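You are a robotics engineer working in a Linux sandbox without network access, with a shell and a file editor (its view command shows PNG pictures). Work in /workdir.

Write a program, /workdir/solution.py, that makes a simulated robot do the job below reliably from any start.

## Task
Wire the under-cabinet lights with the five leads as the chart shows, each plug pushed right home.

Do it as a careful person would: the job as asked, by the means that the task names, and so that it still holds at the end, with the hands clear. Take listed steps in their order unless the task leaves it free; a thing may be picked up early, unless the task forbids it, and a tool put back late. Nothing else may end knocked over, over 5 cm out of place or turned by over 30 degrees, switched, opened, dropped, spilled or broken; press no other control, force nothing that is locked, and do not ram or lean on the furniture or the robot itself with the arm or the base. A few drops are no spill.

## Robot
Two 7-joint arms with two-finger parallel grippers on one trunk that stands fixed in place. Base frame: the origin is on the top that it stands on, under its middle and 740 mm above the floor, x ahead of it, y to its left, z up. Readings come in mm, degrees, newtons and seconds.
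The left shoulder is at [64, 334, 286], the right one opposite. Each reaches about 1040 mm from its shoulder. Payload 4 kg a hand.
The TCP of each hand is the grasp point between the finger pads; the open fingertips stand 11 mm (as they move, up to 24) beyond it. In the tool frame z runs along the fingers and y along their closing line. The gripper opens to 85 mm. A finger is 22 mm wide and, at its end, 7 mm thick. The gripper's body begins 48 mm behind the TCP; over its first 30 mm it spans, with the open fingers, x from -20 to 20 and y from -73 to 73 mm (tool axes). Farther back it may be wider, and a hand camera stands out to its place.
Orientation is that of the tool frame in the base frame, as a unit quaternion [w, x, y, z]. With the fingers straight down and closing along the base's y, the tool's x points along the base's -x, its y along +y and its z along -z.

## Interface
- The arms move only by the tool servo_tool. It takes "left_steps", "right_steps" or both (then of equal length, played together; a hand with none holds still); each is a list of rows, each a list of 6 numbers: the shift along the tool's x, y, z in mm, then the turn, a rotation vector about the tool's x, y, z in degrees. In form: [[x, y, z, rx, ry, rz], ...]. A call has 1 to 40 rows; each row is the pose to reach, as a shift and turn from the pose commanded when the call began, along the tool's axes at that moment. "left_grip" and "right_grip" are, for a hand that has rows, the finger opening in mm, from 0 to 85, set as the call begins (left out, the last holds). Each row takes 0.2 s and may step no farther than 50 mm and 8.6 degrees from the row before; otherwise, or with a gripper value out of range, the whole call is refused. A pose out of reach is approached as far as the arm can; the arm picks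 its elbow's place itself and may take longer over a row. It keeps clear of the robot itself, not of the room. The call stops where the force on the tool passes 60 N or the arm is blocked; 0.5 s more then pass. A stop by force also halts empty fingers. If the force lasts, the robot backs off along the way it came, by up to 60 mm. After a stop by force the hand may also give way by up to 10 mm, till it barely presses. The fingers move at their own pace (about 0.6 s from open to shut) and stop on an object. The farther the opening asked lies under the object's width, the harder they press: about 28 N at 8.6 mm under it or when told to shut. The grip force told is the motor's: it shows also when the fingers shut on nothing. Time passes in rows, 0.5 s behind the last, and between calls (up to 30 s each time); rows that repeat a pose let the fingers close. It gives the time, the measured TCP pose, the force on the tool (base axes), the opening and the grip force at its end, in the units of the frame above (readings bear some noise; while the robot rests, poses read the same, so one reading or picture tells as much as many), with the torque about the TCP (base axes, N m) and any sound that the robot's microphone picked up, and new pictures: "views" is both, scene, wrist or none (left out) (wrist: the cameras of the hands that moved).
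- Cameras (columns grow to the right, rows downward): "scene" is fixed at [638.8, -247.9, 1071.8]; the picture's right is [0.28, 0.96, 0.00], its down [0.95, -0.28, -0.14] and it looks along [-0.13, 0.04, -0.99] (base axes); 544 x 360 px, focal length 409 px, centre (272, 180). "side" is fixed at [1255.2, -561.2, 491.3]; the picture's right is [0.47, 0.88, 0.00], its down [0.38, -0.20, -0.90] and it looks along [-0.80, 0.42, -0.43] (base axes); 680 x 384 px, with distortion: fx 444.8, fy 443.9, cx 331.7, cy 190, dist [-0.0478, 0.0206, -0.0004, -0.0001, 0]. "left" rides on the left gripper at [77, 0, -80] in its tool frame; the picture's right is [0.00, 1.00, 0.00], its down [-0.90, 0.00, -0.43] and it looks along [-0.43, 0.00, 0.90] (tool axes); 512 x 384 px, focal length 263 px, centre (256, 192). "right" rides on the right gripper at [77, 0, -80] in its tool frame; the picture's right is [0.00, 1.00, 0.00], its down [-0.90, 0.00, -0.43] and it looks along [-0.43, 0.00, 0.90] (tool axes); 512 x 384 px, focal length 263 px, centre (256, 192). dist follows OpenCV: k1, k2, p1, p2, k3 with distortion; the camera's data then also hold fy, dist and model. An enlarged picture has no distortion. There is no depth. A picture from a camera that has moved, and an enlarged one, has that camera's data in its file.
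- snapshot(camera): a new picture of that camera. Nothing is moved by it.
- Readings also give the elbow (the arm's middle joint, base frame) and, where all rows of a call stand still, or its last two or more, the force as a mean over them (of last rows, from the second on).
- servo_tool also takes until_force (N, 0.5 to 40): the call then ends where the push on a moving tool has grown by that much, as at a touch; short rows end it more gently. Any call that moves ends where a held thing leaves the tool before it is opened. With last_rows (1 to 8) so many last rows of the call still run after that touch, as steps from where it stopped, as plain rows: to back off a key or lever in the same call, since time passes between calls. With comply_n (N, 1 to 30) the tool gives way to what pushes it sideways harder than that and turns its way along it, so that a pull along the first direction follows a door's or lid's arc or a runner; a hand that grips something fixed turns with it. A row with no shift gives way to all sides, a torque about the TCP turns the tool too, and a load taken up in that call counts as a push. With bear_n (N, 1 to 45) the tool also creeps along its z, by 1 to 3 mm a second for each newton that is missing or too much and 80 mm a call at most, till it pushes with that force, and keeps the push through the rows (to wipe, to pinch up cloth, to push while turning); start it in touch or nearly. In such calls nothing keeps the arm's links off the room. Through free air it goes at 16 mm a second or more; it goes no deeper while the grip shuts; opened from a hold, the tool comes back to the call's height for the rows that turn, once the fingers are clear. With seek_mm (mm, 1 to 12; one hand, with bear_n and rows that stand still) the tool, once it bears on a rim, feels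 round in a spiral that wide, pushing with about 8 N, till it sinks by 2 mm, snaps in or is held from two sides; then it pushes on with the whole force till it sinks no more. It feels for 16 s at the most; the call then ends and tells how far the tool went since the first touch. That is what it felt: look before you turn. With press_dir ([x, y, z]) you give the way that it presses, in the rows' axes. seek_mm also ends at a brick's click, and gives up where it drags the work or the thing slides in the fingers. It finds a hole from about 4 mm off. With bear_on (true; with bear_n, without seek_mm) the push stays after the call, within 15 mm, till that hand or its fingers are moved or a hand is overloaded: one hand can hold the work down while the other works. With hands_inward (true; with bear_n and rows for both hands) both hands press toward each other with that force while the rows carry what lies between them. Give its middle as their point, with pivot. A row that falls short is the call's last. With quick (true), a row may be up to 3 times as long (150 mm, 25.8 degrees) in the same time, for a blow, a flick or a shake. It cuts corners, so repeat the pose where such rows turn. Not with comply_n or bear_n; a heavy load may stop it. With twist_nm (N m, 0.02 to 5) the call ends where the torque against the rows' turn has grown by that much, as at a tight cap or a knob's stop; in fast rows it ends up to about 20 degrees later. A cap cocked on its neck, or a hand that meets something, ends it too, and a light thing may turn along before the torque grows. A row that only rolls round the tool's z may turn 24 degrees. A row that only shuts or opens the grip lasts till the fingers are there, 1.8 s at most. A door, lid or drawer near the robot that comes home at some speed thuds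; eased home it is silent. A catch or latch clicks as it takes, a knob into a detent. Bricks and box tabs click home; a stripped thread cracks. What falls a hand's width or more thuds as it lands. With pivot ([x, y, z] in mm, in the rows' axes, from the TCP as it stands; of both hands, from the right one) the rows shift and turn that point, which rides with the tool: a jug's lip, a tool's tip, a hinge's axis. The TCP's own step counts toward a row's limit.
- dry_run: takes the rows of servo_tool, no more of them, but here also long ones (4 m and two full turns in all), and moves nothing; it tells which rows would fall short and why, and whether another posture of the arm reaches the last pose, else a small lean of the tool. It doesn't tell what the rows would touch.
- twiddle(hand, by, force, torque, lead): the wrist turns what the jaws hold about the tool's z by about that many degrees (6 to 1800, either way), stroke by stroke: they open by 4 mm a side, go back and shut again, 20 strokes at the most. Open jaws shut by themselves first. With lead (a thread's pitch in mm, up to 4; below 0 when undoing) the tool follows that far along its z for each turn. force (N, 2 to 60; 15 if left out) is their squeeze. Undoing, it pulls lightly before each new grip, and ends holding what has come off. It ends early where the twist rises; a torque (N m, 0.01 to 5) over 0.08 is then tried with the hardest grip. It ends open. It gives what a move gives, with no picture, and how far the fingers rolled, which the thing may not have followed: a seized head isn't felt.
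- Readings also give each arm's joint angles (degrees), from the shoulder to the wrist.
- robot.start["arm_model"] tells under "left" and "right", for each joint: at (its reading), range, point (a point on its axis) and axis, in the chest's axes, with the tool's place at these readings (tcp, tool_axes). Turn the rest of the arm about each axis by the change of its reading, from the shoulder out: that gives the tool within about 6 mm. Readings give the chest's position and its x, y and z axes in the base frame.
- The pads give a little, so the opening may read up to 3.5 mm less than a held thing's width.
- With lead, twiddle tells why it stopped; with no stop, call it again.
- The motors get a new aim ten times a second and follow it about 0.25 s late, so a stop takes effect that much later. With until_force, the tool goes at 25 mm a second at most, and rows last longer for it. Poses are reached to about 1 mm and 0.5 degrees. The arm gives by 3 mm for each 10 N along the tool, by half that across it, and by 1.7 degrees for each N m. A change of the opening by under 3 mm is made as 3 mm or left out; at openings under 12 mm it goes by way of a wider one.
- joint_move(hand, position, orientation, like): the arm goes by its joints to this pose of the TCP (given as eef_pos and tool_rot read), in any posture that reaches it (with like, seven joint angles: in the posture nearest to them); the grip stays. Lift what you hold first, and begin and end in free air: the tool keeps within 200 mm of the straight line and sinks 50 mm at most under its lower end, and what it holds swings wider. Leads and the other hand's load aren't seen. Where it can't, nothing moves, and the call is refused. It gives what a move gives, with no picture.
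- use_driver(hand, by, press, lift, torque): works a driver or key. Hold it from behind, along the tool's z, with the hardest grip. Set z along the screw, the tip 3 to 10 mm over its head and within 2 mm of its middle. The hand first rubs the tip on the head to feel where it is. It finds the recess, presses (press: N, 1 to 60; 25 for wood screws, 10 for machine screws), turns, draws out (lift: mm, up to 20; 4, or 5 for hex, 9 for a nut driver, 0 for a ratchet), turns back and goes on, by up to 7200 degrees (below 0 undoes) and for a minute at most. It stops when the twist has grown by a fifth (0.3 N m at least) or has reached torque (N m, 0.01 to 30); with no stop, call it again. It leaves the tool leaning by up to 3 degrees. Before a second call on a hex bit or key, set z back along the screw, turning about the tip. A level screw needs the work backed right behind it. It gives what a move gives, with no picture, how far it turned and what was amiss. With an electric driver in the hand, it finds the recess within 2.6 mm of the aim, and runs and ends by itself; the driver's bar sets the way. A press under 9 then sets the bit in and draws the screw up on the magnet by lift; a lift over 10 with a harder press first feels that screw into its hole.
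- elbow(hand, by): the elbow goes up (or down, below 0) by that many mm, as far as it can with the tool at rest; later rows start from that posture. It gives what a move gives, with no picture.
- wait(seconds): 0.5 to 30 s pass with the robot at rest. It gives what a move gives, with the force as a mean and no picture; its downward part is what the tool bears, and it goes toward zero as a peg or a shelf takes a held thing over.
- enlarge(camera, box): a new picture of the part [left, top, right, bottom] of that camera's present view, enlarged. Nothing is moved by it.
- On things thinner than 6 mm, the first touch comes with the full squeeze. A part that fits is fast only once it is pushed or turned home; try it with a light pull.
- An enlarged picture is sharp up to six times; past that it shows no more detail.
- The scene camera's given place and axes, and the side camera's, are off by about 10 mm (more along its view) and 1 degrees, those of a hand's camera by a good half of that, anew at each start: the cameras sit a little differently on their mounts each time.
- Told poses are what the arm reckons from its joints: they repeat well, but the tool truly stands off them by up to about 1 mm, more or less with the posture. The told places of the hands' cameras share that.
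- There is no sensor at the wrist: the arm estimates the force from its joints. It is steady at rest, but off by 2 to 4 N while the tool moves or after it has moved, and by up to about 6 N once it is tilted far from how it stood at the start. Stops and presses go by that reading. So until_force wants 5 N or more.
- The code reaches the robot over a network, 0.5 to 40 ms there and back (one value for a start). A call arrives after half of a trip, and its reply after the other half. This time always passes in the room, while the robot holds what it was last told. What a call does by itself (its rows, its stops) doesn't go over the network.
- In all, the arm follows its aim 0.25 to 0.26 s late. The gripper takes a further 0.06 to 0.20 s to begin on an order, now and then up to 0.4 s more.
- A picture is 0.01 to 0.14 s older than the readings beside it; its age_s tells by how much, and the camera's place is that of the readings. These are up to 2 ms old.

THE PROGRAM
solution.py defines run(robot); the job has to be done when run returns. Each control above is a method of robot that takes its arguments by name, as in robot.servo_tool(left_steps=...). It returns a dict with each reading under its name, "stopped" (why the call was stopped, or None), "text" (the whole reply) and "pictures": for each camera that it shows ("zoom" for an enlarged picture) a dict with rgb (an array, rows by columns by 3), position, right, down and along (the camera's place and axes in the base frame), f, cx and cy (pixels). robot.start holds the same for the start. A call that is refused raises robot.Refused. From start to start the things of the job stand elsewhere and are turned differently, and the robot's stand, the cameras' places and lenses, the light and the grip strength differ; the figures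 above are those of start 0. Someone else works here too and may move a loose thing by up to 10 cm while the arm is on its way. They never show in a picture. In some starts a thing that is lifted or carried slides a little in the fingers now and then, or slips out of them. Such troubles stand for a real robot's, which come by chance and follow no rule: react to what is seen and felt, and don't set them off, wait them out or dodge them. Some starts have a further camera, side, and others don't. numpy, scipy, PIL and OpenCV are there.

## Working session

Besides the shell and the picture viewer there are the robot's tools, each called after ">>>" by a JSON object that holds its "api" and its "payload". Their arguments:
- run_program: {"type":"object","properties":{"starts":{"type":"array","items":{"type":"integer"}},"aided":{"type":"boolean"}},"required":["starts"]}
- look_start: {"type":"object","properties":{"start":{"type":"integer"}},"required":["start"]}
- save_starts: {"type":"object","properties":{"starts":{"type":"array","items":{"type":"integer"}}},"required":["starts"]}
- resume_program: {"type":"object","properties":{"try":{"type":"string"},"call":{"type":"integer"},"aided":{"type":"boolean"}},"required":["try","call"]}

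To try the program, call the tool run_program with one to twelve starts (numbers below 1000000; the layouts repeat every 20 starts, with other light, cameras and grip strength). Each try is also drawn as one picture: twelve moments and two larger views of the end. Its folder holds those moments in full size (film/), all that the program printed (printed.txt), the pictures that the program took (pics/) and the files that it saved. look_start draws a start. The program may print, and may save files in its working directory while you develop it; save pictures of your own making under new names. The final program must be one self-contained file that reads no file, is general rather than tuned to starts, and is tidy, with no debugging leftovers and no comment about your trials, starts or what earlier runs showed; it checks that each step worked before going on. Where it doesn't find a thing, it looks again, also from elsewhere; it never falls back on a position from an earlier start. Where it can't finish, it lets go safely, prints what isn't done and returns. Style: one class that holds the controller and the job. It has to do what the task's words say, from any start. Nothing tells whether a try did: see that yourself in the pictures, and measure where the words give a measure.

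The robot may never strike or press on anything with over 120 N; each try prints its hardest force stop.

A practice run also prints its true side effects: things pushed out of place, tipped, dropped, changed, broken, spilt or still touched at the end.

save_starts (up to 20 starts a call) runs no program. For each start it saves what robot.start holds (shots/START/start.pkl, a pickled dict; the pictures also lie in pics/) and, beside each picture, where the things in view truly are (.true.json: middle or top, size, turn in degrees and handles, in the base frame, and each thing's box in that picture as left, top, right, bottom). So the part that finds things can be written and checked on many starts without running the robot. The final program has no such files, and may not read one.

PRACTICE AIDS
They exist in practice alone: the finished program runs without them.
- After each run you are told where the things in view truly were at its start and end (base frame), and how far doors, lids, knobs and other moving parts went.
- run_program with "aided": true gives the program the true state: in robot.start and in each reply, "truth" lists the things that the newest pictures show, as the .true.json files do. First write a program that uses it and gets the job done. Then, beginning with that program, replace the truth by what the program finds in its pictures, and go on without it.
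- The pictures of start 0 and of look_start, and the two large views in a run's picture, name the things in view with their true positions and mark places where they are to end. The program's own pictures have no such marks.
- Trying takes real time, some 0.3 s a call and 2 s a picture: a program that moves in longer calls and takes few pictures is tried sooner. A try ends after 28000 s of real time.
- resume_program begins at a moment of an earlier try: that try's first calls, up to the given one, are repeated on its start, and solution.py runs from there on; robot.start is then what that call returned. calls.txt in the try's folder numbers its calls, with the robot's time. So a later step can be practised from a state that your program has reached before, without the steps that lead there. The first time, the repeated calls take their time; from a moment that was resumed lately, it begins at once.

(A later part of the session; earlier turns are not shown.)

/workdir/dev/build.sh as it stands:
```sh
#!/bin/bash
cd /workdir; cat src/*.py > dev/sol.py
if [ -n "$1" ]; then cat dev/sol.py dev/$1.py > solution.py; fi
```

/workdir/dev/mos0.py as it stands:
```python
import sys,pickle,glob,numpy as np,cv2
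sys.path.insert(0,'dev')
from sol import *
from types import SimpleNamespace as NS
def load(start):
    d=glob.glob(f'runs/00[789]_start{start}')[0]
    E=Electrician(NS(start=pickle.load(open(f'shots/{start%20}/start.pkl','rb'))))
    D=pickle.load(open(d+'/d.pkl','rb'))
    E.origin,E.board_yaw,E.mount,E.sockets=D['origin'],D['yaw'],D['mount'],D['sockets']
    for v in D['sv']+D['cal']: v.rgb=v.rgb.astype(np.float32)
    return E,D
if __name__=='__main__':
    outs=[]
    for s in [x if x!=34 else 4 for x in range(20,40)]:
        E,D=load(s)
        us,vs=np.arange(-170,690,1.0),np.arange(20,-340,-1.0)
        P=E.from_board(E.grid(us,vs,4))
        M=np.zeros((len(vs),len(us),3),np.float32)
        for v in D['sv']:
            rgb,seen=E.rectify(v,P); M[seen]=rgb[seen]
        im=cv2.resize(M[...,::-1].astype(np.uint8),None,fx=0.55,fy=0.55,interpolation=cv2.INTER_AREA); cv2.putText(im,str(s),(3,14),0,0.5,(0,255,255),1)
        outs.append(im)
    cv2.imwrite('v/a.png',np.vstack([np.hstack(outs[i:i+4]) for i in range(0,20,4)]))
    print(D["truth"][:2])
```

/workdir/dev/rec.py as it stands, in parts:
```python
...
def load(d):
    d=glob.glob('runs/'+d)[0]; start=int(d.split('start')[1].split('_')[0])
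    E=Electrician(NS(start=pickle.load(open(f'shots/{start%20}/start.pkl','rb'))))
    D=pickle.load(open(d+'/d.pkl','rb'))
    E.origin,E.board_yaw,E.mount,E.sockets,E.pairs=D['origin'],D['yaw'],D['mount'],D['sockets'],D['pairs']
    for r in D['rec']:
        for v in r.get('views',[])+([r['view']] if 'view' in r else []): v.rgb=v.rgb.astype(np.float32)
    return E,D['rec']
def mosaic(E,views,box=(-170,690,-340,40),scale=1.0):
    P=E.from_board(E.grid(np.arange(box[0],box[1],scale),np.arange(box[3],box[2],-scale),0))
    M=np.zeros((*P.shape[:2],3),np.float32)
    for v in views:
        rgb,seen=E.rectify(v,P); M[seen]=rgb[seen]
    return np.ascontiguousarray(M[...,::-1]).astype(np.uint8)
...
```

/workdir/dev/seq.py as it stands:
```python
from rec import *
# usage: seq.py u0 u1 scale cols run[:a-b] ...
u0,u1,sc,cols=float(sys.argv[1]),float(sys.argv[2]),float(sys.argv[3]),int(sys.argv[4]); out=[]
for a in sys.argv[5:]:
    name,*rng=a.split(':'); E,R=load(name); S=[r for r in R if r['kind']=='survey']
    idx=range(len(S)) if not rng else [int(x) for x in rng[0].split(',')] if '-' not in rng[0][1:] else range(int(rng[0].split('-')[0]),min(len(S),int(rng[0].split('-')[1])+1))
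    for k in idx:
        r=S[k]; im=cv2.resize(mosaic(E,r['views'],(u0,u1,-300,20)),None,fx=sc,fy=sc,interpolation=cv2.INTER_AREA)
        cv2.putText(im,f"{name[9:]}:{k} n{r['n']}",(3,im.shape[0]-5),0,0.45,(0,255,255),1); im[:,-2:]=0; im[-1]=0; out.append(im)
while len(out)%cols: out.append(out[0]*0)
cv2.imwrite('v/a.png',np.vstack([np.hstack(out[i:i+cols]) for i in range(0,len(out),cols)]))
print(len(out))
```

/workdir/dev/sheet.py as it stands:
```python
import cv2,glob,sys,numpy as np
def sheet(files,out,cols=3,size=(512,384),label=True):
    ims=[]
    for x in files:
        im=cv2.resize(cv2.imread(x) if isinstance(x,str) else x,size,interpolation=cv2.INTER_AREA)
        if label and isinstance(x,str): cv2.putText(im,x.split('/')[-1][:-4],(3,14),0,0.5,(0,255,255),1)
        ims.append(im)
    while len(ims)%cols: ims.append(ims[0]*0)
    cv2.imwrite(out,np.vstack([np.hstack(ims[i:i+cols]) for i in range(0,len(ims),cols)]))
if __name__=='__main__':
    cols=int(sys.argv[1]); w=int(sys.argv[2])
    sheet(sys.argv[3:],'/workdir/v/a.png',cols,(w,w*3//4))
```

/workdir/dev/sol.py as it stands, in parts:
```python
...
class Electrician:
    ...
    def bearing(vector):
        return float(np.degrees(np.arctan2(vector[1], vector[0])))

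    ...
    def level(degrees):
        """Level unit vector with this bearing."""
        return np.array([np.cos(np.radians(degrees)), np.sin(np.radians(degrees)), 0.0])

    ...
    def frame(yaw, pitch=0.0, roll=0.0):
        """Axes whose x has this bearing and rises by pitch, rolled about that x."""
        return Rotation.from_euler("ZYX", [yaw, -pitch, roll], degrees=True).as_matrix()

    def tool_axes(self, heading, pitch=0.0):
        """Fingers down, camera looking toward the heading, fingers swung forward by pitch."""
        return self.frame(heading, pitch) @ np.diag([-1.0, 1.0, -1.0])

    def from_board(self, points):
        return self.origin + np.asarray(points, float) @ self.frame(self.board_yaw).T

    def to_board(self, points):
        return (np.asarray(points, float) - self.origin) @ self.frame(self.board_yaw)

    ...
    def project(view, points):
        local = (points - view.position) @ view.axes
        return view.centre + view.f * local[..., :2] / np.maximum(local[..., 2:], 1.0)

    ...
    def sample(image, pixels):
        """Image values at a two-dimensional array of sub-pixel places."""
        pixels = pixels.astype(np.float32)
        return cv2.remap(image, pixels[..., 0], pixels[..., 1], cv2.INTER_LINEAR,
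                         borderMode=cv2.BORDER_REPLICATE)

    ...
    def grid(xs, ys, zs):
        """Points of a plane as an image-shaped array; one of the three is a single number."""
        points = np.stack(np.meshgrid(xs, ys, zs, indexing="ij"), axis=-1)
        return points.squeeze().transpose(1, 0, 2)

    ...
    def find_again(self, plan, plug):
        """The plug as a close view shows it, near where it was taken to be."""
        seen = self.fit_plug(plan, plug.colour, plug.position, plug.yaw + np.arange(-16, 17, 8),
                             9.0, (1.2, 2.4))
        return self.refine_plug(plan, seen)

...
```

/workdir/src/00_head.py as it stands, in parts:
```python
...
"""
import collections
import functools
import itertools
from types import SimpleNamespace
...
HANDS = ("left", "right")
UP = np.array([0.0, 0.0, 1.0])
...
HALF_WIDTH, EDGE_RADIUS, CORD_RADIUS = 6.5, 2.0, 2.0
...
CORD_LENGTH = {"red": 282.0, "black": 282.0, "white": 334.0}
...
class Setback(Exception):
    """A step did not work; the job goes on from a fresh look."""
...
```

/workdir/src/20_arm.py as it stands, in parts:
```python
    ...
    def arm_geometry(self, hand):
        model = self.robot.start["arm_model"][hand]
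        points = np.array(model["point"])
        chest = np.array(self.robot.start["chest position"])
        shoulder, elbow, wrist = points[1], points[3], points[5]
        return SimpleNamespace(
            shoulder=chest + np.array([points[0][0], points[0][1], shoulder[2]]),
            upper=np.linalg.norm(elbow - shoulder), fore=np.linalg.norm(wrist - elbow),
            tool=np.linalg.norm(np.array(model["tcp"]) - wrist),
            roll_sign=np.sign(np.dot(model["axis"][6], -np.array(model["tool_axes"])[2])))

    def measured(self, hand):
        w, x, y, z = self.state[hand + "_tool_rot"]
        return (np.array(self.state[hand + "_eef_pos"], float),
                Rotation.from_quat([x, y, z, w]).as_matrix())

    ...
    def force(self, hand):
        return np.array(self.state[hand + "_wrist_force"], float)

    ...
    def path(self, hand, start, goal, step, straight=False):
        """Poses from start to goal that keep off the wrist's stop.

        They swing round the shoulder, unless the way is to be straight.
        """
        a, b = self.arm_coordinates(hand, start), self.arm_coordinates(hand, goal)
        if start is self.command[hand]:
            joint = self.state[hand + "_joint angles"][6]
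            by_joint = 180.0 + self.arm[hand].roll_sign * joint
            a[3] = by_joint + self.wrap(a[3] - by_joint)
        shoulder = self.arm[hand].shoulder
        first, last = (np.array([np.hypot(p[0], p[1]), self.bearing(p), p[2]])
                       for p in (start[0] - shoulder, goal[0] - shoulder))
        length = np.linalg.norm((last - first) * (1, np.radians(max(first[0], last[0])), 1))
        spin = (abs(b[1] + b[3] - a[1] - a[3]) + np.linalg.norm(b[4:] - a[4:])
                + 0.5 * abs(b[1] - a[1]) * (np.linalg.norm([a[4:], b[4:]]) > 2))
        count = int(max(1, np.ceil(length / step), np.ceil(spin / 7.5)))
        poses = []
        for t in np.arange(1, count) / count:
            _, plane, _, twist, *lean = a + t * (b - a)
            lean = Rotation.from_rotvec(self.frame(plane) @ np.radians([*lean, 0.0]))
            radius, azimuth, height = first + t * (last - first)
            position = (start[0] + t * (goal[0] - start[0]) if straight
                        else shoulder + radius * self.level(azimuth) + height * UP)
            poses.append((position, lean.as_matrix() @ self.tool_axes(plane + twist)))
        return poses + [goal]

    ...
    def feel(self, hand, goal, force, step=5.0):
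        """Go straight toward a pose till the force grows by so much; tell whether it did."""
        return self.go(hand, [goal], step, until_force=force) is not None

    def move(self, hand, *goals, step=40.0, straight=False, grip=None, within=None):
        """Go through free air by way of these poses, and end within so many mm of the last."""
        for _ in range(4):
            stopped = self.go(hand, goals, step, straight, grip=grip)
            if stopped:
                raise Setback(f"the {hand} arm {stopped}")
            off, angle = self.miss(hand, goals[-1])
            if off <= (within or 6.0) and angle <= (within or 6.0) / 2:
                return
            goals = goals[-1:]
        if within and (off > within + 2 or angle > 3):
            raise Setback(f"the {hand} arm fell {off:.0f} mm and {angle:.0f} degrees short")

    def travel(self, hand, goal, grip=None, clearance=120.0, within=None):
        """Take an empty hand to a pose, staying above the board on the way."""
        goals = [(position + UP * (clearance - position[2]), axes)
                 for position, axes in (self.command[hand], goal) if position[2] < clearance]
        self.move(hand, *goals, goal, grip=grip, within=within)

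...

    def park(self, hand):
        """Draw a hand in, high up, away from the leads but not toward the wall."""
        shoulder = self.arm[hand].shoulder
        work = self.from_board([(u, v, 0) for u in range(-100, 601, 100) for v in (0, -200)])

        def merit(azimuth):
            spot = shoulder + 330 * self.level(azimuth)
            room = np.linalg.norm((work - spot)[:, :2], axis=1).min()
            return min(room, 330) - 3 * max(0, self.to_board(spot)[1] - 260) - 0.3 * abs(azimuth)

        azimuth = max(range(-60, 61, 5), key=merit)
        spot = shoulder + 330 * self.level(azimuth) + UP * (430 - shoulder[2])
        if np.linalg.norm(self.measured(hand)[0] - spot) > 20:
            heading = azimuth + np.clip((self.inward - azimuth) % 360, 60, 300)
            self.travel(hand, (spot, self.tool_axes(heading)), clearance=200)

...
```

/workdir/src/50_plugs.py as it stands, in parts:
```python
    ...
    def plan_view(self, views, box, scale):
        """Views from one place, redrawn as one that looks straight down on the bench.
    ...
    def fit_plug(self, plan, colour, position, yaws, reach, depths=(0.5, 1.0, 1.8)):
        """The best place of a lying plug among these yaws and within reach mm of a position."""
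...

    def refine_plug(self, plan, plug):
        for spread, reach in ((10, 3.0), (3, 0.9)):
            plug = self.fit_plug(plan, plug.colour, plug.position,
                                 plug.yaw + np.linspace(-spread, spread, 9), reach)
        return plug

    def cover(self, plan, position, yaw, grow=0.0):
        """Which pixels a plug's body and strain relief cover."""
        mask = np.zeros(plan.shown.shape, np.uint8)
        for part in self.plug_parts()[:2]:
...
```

```bash
cd /workdir && cat dev/t_plan.py dev/t_cand.py dev/rec.py dev/base.py dev/r_j.py; ls runs; ls shots
```

```text
import mos0,time
from mos0 import *
for s in range(20,40):
    if s==34: continue
    E,D=load(s); E.sockets={h:list(E.sockets.values())[0] for h in HANDS}
    E.pairs=[("red",0,1),("black",2,3),("white",4,8),("white",5,9),("white",6,7)]
    plan=E.plan_view(D['sv'],BENCH,1.0); plugs=[]
    for c in CORD_LENGTH: plugs+=E.loose_plugs(plan,c,len(E.sockets_for(c)),PLUG_SCORE)
    E.doubts={c:E.link_plugs(plan,plugs,c) for c in CORD_LENGTH}; E.plan,E.plugs=plan,plugs
    out=[]; t=time.time(); E.clutter=lambda *a:0; E.fingers_fit=lambda *a:True
    while len(E.seated)<10:
        p,k,moves=E.choices()[0]; tag=''
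        if p.partner.socket is not None:
            loop=E.loop_of(p.colour,E.seat(k),p.partner.position)
            tag=''.join('!%d'%E.to_board(o.position)[0] for o,_ in moves if o is not p and E.covering(loop,o)>.5)
        out.append('%s%d>%d%s'%(p.colour[0],E.to_board(p.position)[0],SOCKET_U[k],tag)); E.seated[k]=p.colour; p.socket=k; p.position=E.seat(k); p.yaw=E.inward
    print(s,' '.join(out),round(time.time()-t,1))
from rec import *
from multiprocessing import Pool
def feats(E,plan,p):
    tint=plan.tint[p.colour]; A=E.frame(p.yaw)
    top=E.project(plan,p.position+E.grid(np.arange(-10,10.1,1),np.arange(-4,4.1,1),6.0)@A.T)
    fill=E.sample(tint,top)
    pts,nor=E.outline(plan,p.position,A)
    e=np.mean([E.sample(tint,(pts-d*nor)[None])-E.sample(tint,(pts+d*nor)[None]) for d in (.5,1,1.8)],axis=(0,1))
    loc=(E.on_plane(plan,pts,6.5)-p.position)@A
    out=np.mean([E.sample(tint,(pts+d*nor)[None]) for d in (1.8,3)],axis=(0,1))
    front=loc[:,0]>9; 
    return [p.score,fill.mean(),np.percentile(fill,10),e[front].mean(),1-out[front].mean(),e[(loc[:,1]>0)&~front].mean(),e[(loc[:,1]<0)&~front].mean()]
def one(a):
    E,R=load(a); rows=[]
    for k,r in enumerate([r for r in R if r['kind']=='survey']):
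        if a=='014_start41' and k>32 or a=='014_start45' and k>18: break
        E.seated=r['seated']; plan=E.plan_view(r['views'],BENCH,1.0); T=[t for t in r['truth'] if 'plug' in t['name']]
        for c in CORD_LENGTH:
            TT=[t for t in T if c in t['name'] and 0<t['centre'][2]<25]; n=len(TT)
            if not n: continue
            got=set()
            for p in E.loose_plugs(plan,c,n+2,0.2):
                d=[np.linalg.norm((t['centre']-p.position)[:2]) for t in TT]; j=int(np.argmin(d))
                dy=abs(E.wrap(p.yaw-TT[j]['yaw']-90)); dy=min(dy,180-dy)
                lab=1 if d[j]<6.5 and dy<20 else 0 if d[j]>25 else 2
                if lab==1: got.add(j)
                rows.append((a[4:],k,c,lab,E.to_board(p.position)[:2].round(),feats(E,plan,p)))
            rows+=[(a[4:],k,c,-1,E.to_board(TT[j]['centre'])[:2].round(),None) for j in range(n) if j not in got]
    return rows
if __name__=='__main__':
    runs=[d[5:] for d in sorted(glob.glob('runs/01[24]_start*')) if d!='runs/012_start45']
    rows=sum(Pool(4).map(one,runs),[]); pickle.dump(rows,open('v/cand.pkl','wb'))
    np.set_printoptions(precision=2,suppress=True,linewidth=200)
    for c in CORD_LENGTH:
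        for lab in (1,0,2):
            F=np.array([r[5] for r in rows if r[2]==c and r[3]==lab])
            if len(F): print(c,lab,len(F),*[f'p{q}'+str(np.percentile(F,q,axis=0)) for q in ((0,2,50) if lab==1 else (50,95,100))])
    print([(r[0][5:],r[1],r[2][0],r[4].tolist()) for r in rows if r[3]==-1][:60])
import sys,pickle,glob,numpy as np,cv2
sys.path.insert(0,'dev')
from sol import *
from sheet import sheet
from types import SimpleNamespace as NS
def load(d):
    d=glob.glob('runs/'+d)[0]; start=int(d.split('start')[1].split('_')[0])
    E=Electrician(NS(start=pickle.load(open(f'shots/{start%20}/start.pkl','rb'))))
    D=pickle.load(open(d+'/d.pkl','rb'))
    E.origin,E.board_yaw,E.mount,E.sockets,E.pairs=D['origin'],D['yaw'],D['mount'],D['sockets'],D['pairs']
    for r in D['rec']:
        for v in r.get('views',[])+([r['view']] if 'view' in r else []): v.rgb=v.rgb.astype(np.float32)
    return E,D['rec']
def mosaic(E,views,box=(-170,690,-340,40),scale=1.0):
    P=E.from_board(E.grid(np.arange(box[0],box[1],scale),np.arange(box[3],box[2],-scale),0))
    M=np.zeros((*P.shape[:2],3),np.float32)
    for v in views:
        rgb,seen=E.rectify(v,P); M[seen]=rgb[seen]
    return np.ascontiguousarray(M[...,::-1]).astype(np.uint8)
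def bgr(v): return np.ascontiguousarray(v.rgb[...,::-1]).astype(np.uint8)
import numpy as np, cv2, pickle, time
from scipy.spatial.transform import Rotation as Rot

def q2R(q): return Rot.from_quat([q[1],q[2],q[3],q[0]]).as_matrix()
def rv(v): return Rot.from_rotvec(np.radians(v)).as_matrix()
def down(yaw, pitch=0, roll=0):
    R0=np.diag([-1.,1,-1])
    return rv([0,0,yaw])@rv([roll,0,0])@rv([0,-pitch,0])@R0
def extra(r): return [l for l in r['text'].split('\n') if not l.startswith(('left_','right_','chest','right joints','left joints'))]
class Dev:
    def __init__(s,robot):
        s.r=robot; s.last=robot.start; s.cmd={h:s.pose(h) for h in ('left','right')}
    def pose(s,h): return np.array(s.last[h+'_eef_pos'],float), q2R(s.last[h+'_tool_rot'])
    def row(s,h,p,R):
        p0,R0=s.cmd[h]
        return np.r_[R0.T@(np.array(p,float)-p0),np.degrees(Rot.from_matrix(R0.T@R).as_rotvec())]
    def go(s,h,p,R=None,step=40,turn=8,grip=None,hold=0,**kw):
        if R is None: R=s.cmd[h][1]
        x=s.row(h,p,R)
        n=int(max(1,np.ceil(np.linalg.norm(x[:3])/step),np.ceil(np.linalg.norm(x[3:])/turn)))
        rows=[list(x*(i+1)/n) for i in range(n)]
        rows+= [rows[-1]]*hold
        a={h+'_steps':[[float(x) for x in r] for r in rows]}
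        if grip is not None: a[h+'_grip']=grip
        s.last=s.r.servo_tool(**a,**kw)
        p1,R1=s.pose(h); s.cmd[h]=(np.array(p,float),R)
        if s.last['stopped'] or 'bear_n' in kw: s.cmd[h]=(p1,R)
        print('go',np.round(p,1),'->',p1,'ang',np.round(np.degrees(Rot.from_matrix(R1.T@R).magnitude()),2),'F',s.last[h+'_wrist_force'],'w',s.last[h+'_gripper_width'],extra(s.last))
        return s.last
    def save(s,name,r):
        pickle.dump({k:v for k,v in r.items()},open(name+'.pkl','wb'))
def tr(r,near=None):
    for t in r.get('truth',[]):
        if 'plug' in t['name'] and (near is None or np.linalg.norm(np.array(t['centre'])-near)<40): print('   ',t['name'],t['centre'],t['yaw'],t['tilt'],t['foot_top_z'])
def test(E):
    J=lambda t:print(t,np.round(E.state['right_joint angles']).astype(int).tolist(),E.state['right_elbow'],E.state['right_eef_pos'],E.state['time'])
    E.survey_views('right'); J('survey')
    h='right'; P,R=E.measured(h); co=E.arm_coordinates(h,(P,R)); az=co[1]
    like=[az,25,0,60,0,90,E.arm[h].roll_sign*(co[3]-180)]; print(np.round(like))
    try:
        E.state=E.robot.joint_move(hand=h,position=list(E.state[h+'_eef_pos']),orientation=list(E.state[h+'_tool_rot']),like=[float(x) for x in like]); J('jm'); print(E.state['text'][-150:])
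    except E.robot.Refused as e: print('refused',e)
    E.command[h]=E.measured(h)
    for r,z in((400,330),(420,300),(450,330)):
        sh=E.arm[h].shoulder; E.travel(h,(sh+r*E.level(-50)+UP*(z-sh[2]),E.tool_axes(90))); J((r,z))
    print(E.arm[h])
002_start3
003_start0
004_start0
005_start0
006_start0
007_start4
007_start6
007_start7
007_start9
008_start20
008_start21
008_start22
008_start23
008_start24
008_start25
008_start26
008_start27
008_start28
008_start29
009_start30
009_start31
009_start32
009_start33
009_start34
009_start35
009_start36
009_start37
009_start38
009_start39
010_start29
011_start24
011_start29
012_start40
012_start41
012_start42
012_start43
012_start45
012_start47
013_start42
014_start41
014_start42
014_start43
014_start45
014_start57
014_start59
015_start45
016_start45
0
1
10
11
12
13
14
15
16
17
18
19
2
3
4
5
6
7
8
9
```

```bash
cd /workdir && python3 dev/seq.py -120 660 0.55 4 014_start43:0-11
```

```text
12
```

View /workdir/start0/pics/000_side.png

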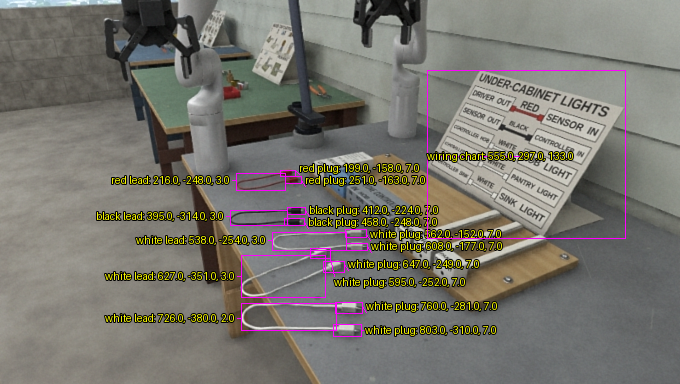

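View /workdir/v/a.png

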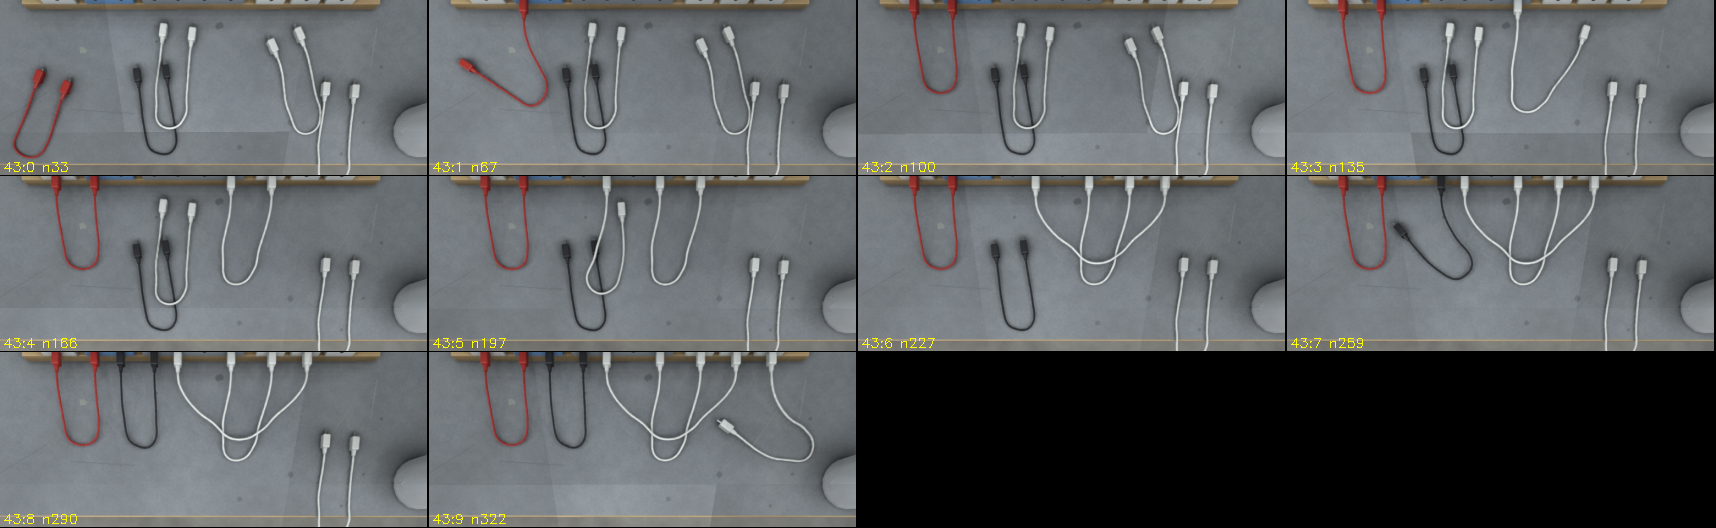

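```bash
cd /workdir && python3 - <<'E'
import pickle,numpy as np
rows=pickle.load(open('v/cand.pkl','rb'))
np.set_printoptions(precision=2,suppress=True,linewidth=200)
for name,f in dict(o=lambda F:F[:,0],om=lambda F:F[:,0]*F[:,1],op=lambda F:F[:,0]*(F[:,1]+F[:,2])/2,omf=lambda F:F[:,0]*F[:,1]*(0.7+0.3*np.clip(F[:,3]/.6,0,1))).items():
    for c in('white','black','red'):
        T=np.array([r[5] for r in rows if r[2]==c and r[3]==1]); X=np.array([r[5] for r in rows if r[2]==c and r[3]==0]); M=np.array([r[5] for r in rows if r[2]==c and r[3]==2])
        print(name,c,len(T),np.percentile(f(T),[0,1,2,5,10,50]),len(X),np.percentile(f(X),[50,90,99,100]) if len(X) else '',len(M),np.percentile(f(M),[50,90,100]) if len(M) else '')
E
grep -h -A3 "^PICK.*most 30" runs/01[24]*/log.txt | grep -v "#" | head -0; for f in runs/01[24]*/log.txt; do grep -v "#" $f | grep -A3 "^PICK.*most 30" | grep "HAND.*grip" ; done | head -40
```

```text
o white 712 [0.28 0.32 0.42 0.48 0.53 0.61] 285 [0.35 0.4  0.45 0.47] 35 [0.42 0.64 0.76]
o black 85 [0.63 0.65 0.65 0.66 0.67 0.76] 2 [0.31 0.31 0.31 0.31] 0 
o red 103 [0.7  0.71 0.71 0.71 0.72 0.75] 0  0 
om white 712 [0.06 0.24 0.32 0.44 0.52 0.61] 285 [0.14 0.23 0.27 0.3 ] 35 [0.3  0.64 0.76]
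om black 85 [0.41 0.42 0.43 0.45 0.46 0.71] 2 [0.05 0.06 0.06 0.06] 0 
om red 103 [0.7  0.7  0.71 0.71 0.72 0.75] 0  0 
op white 712 [0.03 0.12 0.2  0.38 0.52 0.61] 285 [0.08 0.19 0.22 0.23] 35 [0.18 0.64 0.76]
op black 85 [0.21 0.21 0.22 0.22 0.23 0.7 ] 2 [0.03 0.03 0.03 0.03] 0 
op red 103 [0.7  0.7  0.71 0.71 0.72 0.75] 0  0 
omf white 712 [0.05 0.17 0.25 0.4  0.5  0.61] 285 [0.12 0.19 0.23 0.27] 35 [0.28 0.64 0.76]
omf black 85 [0.41 0.42 0.43 0.45 0.46 0.71] 2 [0.04 0.04 0.05 0.05] 0 
omf red 103 [0.7  0.7  0.71 0.71 0.72 0.75] 0  0 
HAND 291 grip true-model [0.7 1.  0.3] dyaw -1 tilt 90 w 13.7
HAND 313 grip true-model [0.4 0.1 0.5] dyaw 1 tilt 90 w 13.2
HAND 492 grip true-model [0.4 0.2 1.6] dyaw -179 tilt 90 w 13.2
HAND 649 grip true-model [-0.5  0.1  1.5] dyaw 180 tilt 96 w 13.2
HAND 266 grip true-model [-0.2  0.5  0.8] dyaw 1 tilt 90 w 13.9
HAND 288 grip true-model [-1.1 -0.3  0.5] dyaw 0 tilt 90 w 13.3
HAND 175 grip true-model [0.9 0.7 0.5] dyaw 0 tilt 90 w 12.9
HAND 239 grip true-model [1.  1.  1.6] dyaw -2 tilt 90 w 13.6
HAND 301 grip true-model [-1.1 -0.3  0.5] dyaw 180 tilt 90 w 13.3
HAND 328 grip true-model [-0.3  0.2  0.5] dyaw 180 tilt 90 w 12.9
HAND 356 grip true-model [-0.5  0.6  0.5] dyaw 179 tilt 90 w 13.3
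HAND 397 grip true-model [0.6 0.8 0.5] dyaw 180 tilt 90 w 12.9
HAND 422 grip true-model [-0.5  0.2  0.5] dyaw -180 tilt 90 w 12.9
HAND 446 grip true-model [0.5 0.1 0.5] dyaw 180 tilt 90 w 12.9
HAND 470 grip true-model [-0.1  0.1  0.5] dyaw 180 tilt 90 w 12.9
HAND 510 grip true-model [0.6 0.7 0.5] dyaw 180 tilt 90 w 12.9
HAND 535 grip true-model [-0.1 -0.4  0.5] dyaw 180 tilt 90 w 13.3
HAND 559 grip true-model [-0.3 -0.   0.5] dyaw -180 tilt 90 w 12.9
HAND 583 grip true-model [-0.   0.4  0.5] dyaw -180 tilt 90 w 12.9
HAND 608 grip true-model [0.2 0.9 0.5] dyaw 179 tilt 90 w 13.3
HAND 649 grip true-model [0.  0.1 0.5] dyaw 180 tilt 90 w 13.3
HAND 673 grip true-model [0.1 0.7 0.5] dyaw 180 tilt 90 w 12.9
HAND 747 grip true-model [-0.5  0.1  0.5] dyaw 180 tilt 90 w 13.3
HAND 772 grip true-model [0.1 0.4 0.5] dyaw 180 tilt 90 w 13.3
HAND 796 grip true-model [0.1 0.8 0.5] dyaw 180 tilt 90 w 13.3
HAND 820 grip true-model [-0.2 -0.3  0.5] dyaw 180 tilt 90 w 13.3
HAND 880 grip true-model [-0.3  1.   0.5] dyaw 180 tilt 90 w 13.3
HAND 904 grip true-model [-0.1  0.2  0.5] dyaw 179 tilt 90 w 13.3
HAND 928 grip true-model [-0.1  0.2  0.5] dyaw 180 tilt 90 w 13.3
HAND 952 grip true-model [-0.5  0.2  0.5] dyaw -180 tilt 90 w 13.3
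HAND 976 grip true-model [0.1 0.2 0.5] dyaw 179 tilt 90 w 13.3
HAND 1000 grip true-model [0.2 0.3 0.5] dyaw -180 tilt 91 w 12.9
HAND 202 grip true-model [-0.3  0.3  0.5] dyaw 0 tilt 90 w 12.7
HAND 330 grip true-model [ 0.3 -0.2  0.5] dyaw 0 tilt 90 w 12.7
HAND 353 grip true-model [0.6 0.1 0.5] dyaw 0 tilt 90 w 13.3
HAND 394 grip true-model [0.1 0.  0.5] dyaw 0 tilt 90 w 12.7
HAND 311 grip true-model [0.6 1.6 0.8] dyaw 1 tilt 90 w 14.1
HAND 333 grip true-model [-0.6  0.9  0.6] dyaw 1 tilt 90 w 13.1
HAND 480 grip true-model [1.8 0.3 4.5] dyaw 1 tilt 65 w 13.1
HAND 567 grip true-model [-0.2 -0.2  3.5] dyaw 0 tilt 74 w 12.7
```

```bash
cd /workdir && cp -r src src_v14 && python3 - <<'E'
import re
def sub(f,a,b,n=1):
    s=open(f).read(); assert s.count(a)>=1,(f,a); open(f,'w').write(s.replace(a,b,n))
f='src/20_arm.py'
sub(f,'''            roll_sign=np.sign(np.dot(model["axis"][6], -np.array(model["tool_axes"])[2])))''',
'''            swing_sign=np.sign(model["axis"][0][2]),
            roll_sign=np.sign(np.dot(model["axis"][6], -np.array(model["tool_axes"])[2])))''')
sub(f,'''    def move(self, hand, *goals''','''    def ease(self, hand, goal, force):
        """Go straight to a pose, unless the force keeps growing on the way; tell whether it got there."""
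        stuck_at = None
        for _ in range(8):
            if not self.feel(hand, goal, force, 12.0):
                return True
            position = self.measured(hand)[0]
            if stuck_at is not None and np.linalg.norm(position - stuck_at) < 8:
                break
            stuck_at = position
        return False

    def move(self, hand, *goals''')
sub(f,'''                return
            goals = goals[-1:]
''','''                return
            if np.linalg.norm(self.force(hand)) > 15:
                raise Setback(f"something holds the {hand} hand back")
            goals = goals[-1:]
''')
s=open(f).read(); s=s[:s.index('    def park(self')]+'''    def aloft(self, hand, azimuth, radius=420.0, height=310.0):
        """A place high over the bench, seen from a shoulder."""
        return self.arm[hand].shoulder * (1, 1, 0) + radius * self.level(azimuth) + height * UP

    def park(self, hand):
        """Take a hand up and away from the leads, but not toward the wall."""
        work = self.from_board([(u, v, 0) for u in range(-100, 601, 100) for v in (0, -200)])

        def merit(azimuth):
            spot = self.aloft(hand, azimuth)
            room = np.linalg.norm((work - spot)[:, :2], axis=1).min()
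            return min(room, 330) - 3 * max(0, self.to_board(spot)[1] - 260) - 0.3 * abs(azimuth)

        azimuth = max(range(-60, 61, 5), key=merit)
        spot = self.aloft(hand, azimuth)
        if np.linalg.norm(self.measured(hand)[0] - spot) > 20:
            heading = azimuth + np.clip((self.inward - azimuth) % 360, 60, 300)
            self.travel(hand, (spot, self.tool_axes(heading)), clearance=200)

    def unwind(self, hand):
        """Bring an arm that has wound round at the shoulder back to its plain posture."""
        joints = self.state[hand + "_joint angles"]
        if joints[1] > -5 and abs(joints[2]) < 80:
            return
        azimuth = self.bearing(self.from_board((250, -150, 0)) - self.arm[hand].shoulder)
        self.travel(hand, (self.aloft(hand, azimuth, 450, 380), self.tool_axes(azimuth + 180)), clearance=200)
        with contextlib.suppress(self.robot.Refused):
            self.state = self.robot.joint_move(
                hand=hand, position=list(self.state[hand + "_eef_pos"]),
                orientation=list(self.state[hand + "_tool_rot"]),
                like=[float(self.arm[hand].swing_sign * azimuth), 25, 0, 75, 0, 80, 0])
        self.command[hand] = self.measured(hand)

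    def take_turn(self, hand):
        """Leave the bench to this hand."""
        self.park(HANDS[1 - HANDS.index(hand)])
        self.unwind(hand)
'''
open(f,'w').write(s)
sub('src/00_head.py','import collections\n','import collections\nimport contextlib\n')
sub('src/40_board.py','''                shoulder = self.arm[hand].shoulder
                spot = shoulder + 330 * self.level(0) + UP * (430 - shoulder[2])
                self.travel(hand, (spot, self.tool_axes(-60 * np.sign(shoulder[1]))))
''','''                side = np.sign(self.arm[hand].shoulder[1])
                self.travel(hand, (self.aloft(hand, -10 * side, 430, 400), self.tool_axes(-60 * side)))
''')
f='src/50_plugs.py'
sub(f,'''    def refine_plug(self, plan, plug):
        for spread, reach in ((10, 3.0), (3, 0.9)):
            plug = self.fit_plug(plan, plug.colour, plug.position,
                                 plug.yaw + np.linspace(-spread, spread, 9), reach)
        return plug
''','''    def refine_plug(self, plan, plug):
        """The plug placed exactly, and scored by its outline and by how solid its top is."""
        for spread, reach in ((10, 3.0), (3, 0.9)):
            plug = self.fit_plug(plan, plug.colour, plug.position,
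                                 plug.yaw + np.linspace(-spread, spread, 9), reach)
        top = self.grid(np.arange(-10, 11), np.arange(-4, 5), HALF_WIDTH) @ self.frame(plug.yaw).T
        plug.score *= float(self.sample(plan.tint[plug.colour], self.project(plan, plug.position + top)).mean())
        return plug
''')
E
dev/build.sh; cat > dev/t_hov.py <<'E'
from rec import *
from multiprocessing import Pool
def one(a):
    E,R=load(a); rows=[]
    for r in R:
        if r['kind'] not in('hover','seat') or r['truth'] is None: continue
        c,P,y=r['plug']; u,v,_=E.to_board(r['guess'][0]); plan=E.plan_view([r['view']],(u-70,u+70,v-70,v+70),.33)
        p=E.find_again(plan,NS(colour=c,position=r['guess'][0],yaw=r['guess'][1])); t=r['truth']
        rows.append((a[4:],r['n'],r['kind'],c,round(p.score,2),round(float(np.linalg.norm((p.position-t['centre'])[:2])),1),round(t['centre'][2]),t['tilt']))
    return rows
if __name__=='__main__':
    rows=sum(Pool(2).map(one,[d[5:] for d in sorted(glob.glob(sys.argv[1])) if d!='runs/012_start45']),[])
    for k in('hover','seat'):
        for c in CORD_LENGTH: print(k,c,np.percentile([r[4] for r in rows if r[2]==k and r[3]==c and r[5]<3],[0,5,50]).round(2))
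    for r in rows:
        if r[4]<.62 or r[5]>3: print(*r)
E
python3 dev/t_hov.py 'runs/01[24]_start*'
```

```text
multiprocessing.pool.RemoteTraceback: 
"""
Traceback (most recent call last):
  File "/workdir/dev/t_hov.py", line 7, in one
    c,P,y=r['plug']; u,v,_=E.to_board(r['guess'][0]); plan=E.plan_view([r['view']],(u-70,u+70,v-70,v+70),.33)
                                      ~^^^^^^^^^
KeyError: 'guess'
"""

The above exception was the direct cause of the following exception:

Traceback (most recent call last):
  File "/workdir/dev/t_hov.py", line 12, in <module>
    rows=sum(Pool(2).map(one,[d[5:] for d in sorted(glob.glob(sys.argv[1])) if d!='runs/012_start45']),[])
             ~~~~~~~~~~~^^^^^^^^^^^^^^^^^^^^^^^^^^^^^^^^^^^^^^^^^^^^^^^^^^^^^^^^^^^^^^^^^^^^^^^^^^^^^^
KeyError: 'guess'
```

```bash
cd /workdir && diff -q src src_v14; grep -c "def ease\|def unwind\|def aloft" src/20_arm.py; grep -n "plug.score \*=" src/50_plugs.py | cut -c1-60; dev/build.sh; python3 dev/t_hov.py 'runs/014_start*'
```

```text
Files src/00_head.py and src_v14/00_head.py differ
Files src/20_arm.py and src_v14/20_arm.py differ
Files src/40_board.py and src_v14/40_board.py differ
Files src/50_plugs.py and src_v14/50_plugs.py differ
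3
106:        plug.score *= float(self.sample(plan.tint[plug.c
hover red [0.93 0.95 0.97]
hover black [0.46 0.46 0.6 ]
hover white [0.45 0.67 0.94]
seat red [0.92 0.93 0.95]
seat black [0.62 0.65 0.74]
seat white [0.71 0.72 0.89]
start41 353 hover white 0.29 141.5 7 90
start41 378 hover white 0.21 66.6 7 90
start41 380 hover white 0.23 71.1 7 90
start41 406 hover white 0.15 147.9 7 90
start41 692 hover white 0.17 97.0 33 90
start41 727 hover white 0.12 124.2 33 90
start41 845 hover white 0.13 110.8 33 90
start41 847 hover white 0.13 110.1 33 90
start41 882 hover white 0.14 103.1 33 90
start41 884 hover white 0.16 98.5 33 90
start41 979 seat white 0.32 3.3 7 90
start42 163 hover black 0.46 0.4 7 90
start42 304 hover white 0.39 15.0 7 90
start42 352 hover white 0.27 98.9 8 83
start42 354 hover white 0.28 97.2 8 83
start42 387 hover white 0.27 104.4 8 84
start42 389 hover white 0.26 102.6 8 84
start43 262 hover black 0.48 0.3 7 90
start45 70 hover black 0.58 0.5 7 90
start57 66 hover black 0.54 0.6 7 90
start59 103 hover black 0.46 0.2 7 90
start59 134 hover black 0.48 0.4 7 90
start59 273 hover white 0.19 106.9 8 83
start59 275 hover white 0.2 107.1 8 83
start59 417 hover white 0.2 79.6 12 65
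start59 419 hover white 0.22 79.7 12 65
start59 544 seat white 0.0 37.1 33 90
start59 585 hover white 0.18 84.7 8 83
start59 615 hover white 0.42 9.2 8 83
start59 617 hover white 0.42 9.7 8 83
start59 646 hover white 0.45 0.5 7 88
start59 770 seat white 0.0 39.2 33 90
```

```bash
cd /workdir && cat > dev/t_x.py <<'E'
from rec import *
out=[]
for a in ('014_start42','014_start43','014_start59','014_start57'):
    E,R=load(a)
    for r in R:
        if r['kind']=='hover' and r['plug'][0]=='black':
            u,v,_=E.to_board(r['guess'][0]); plan=E.plan_view([r['view']],(u-33,u+33,v-33,v+33),.33)
            im=mosaic(E,[r['view']],(u-33,u+33,v-33,v+33),.33)
            out.append(np.vstack([im[:200,:200],cv2.cvtColor((plan.tint['black'][:200,:200]*255).astype(np.uint8),cv2.COLOR_GRAY2BGR)]))
cv2.imwrite('v/a.png',np.hstack(out[:8]))
E
python3 dev/t_x.py && echo ok
```

```text
ok
```

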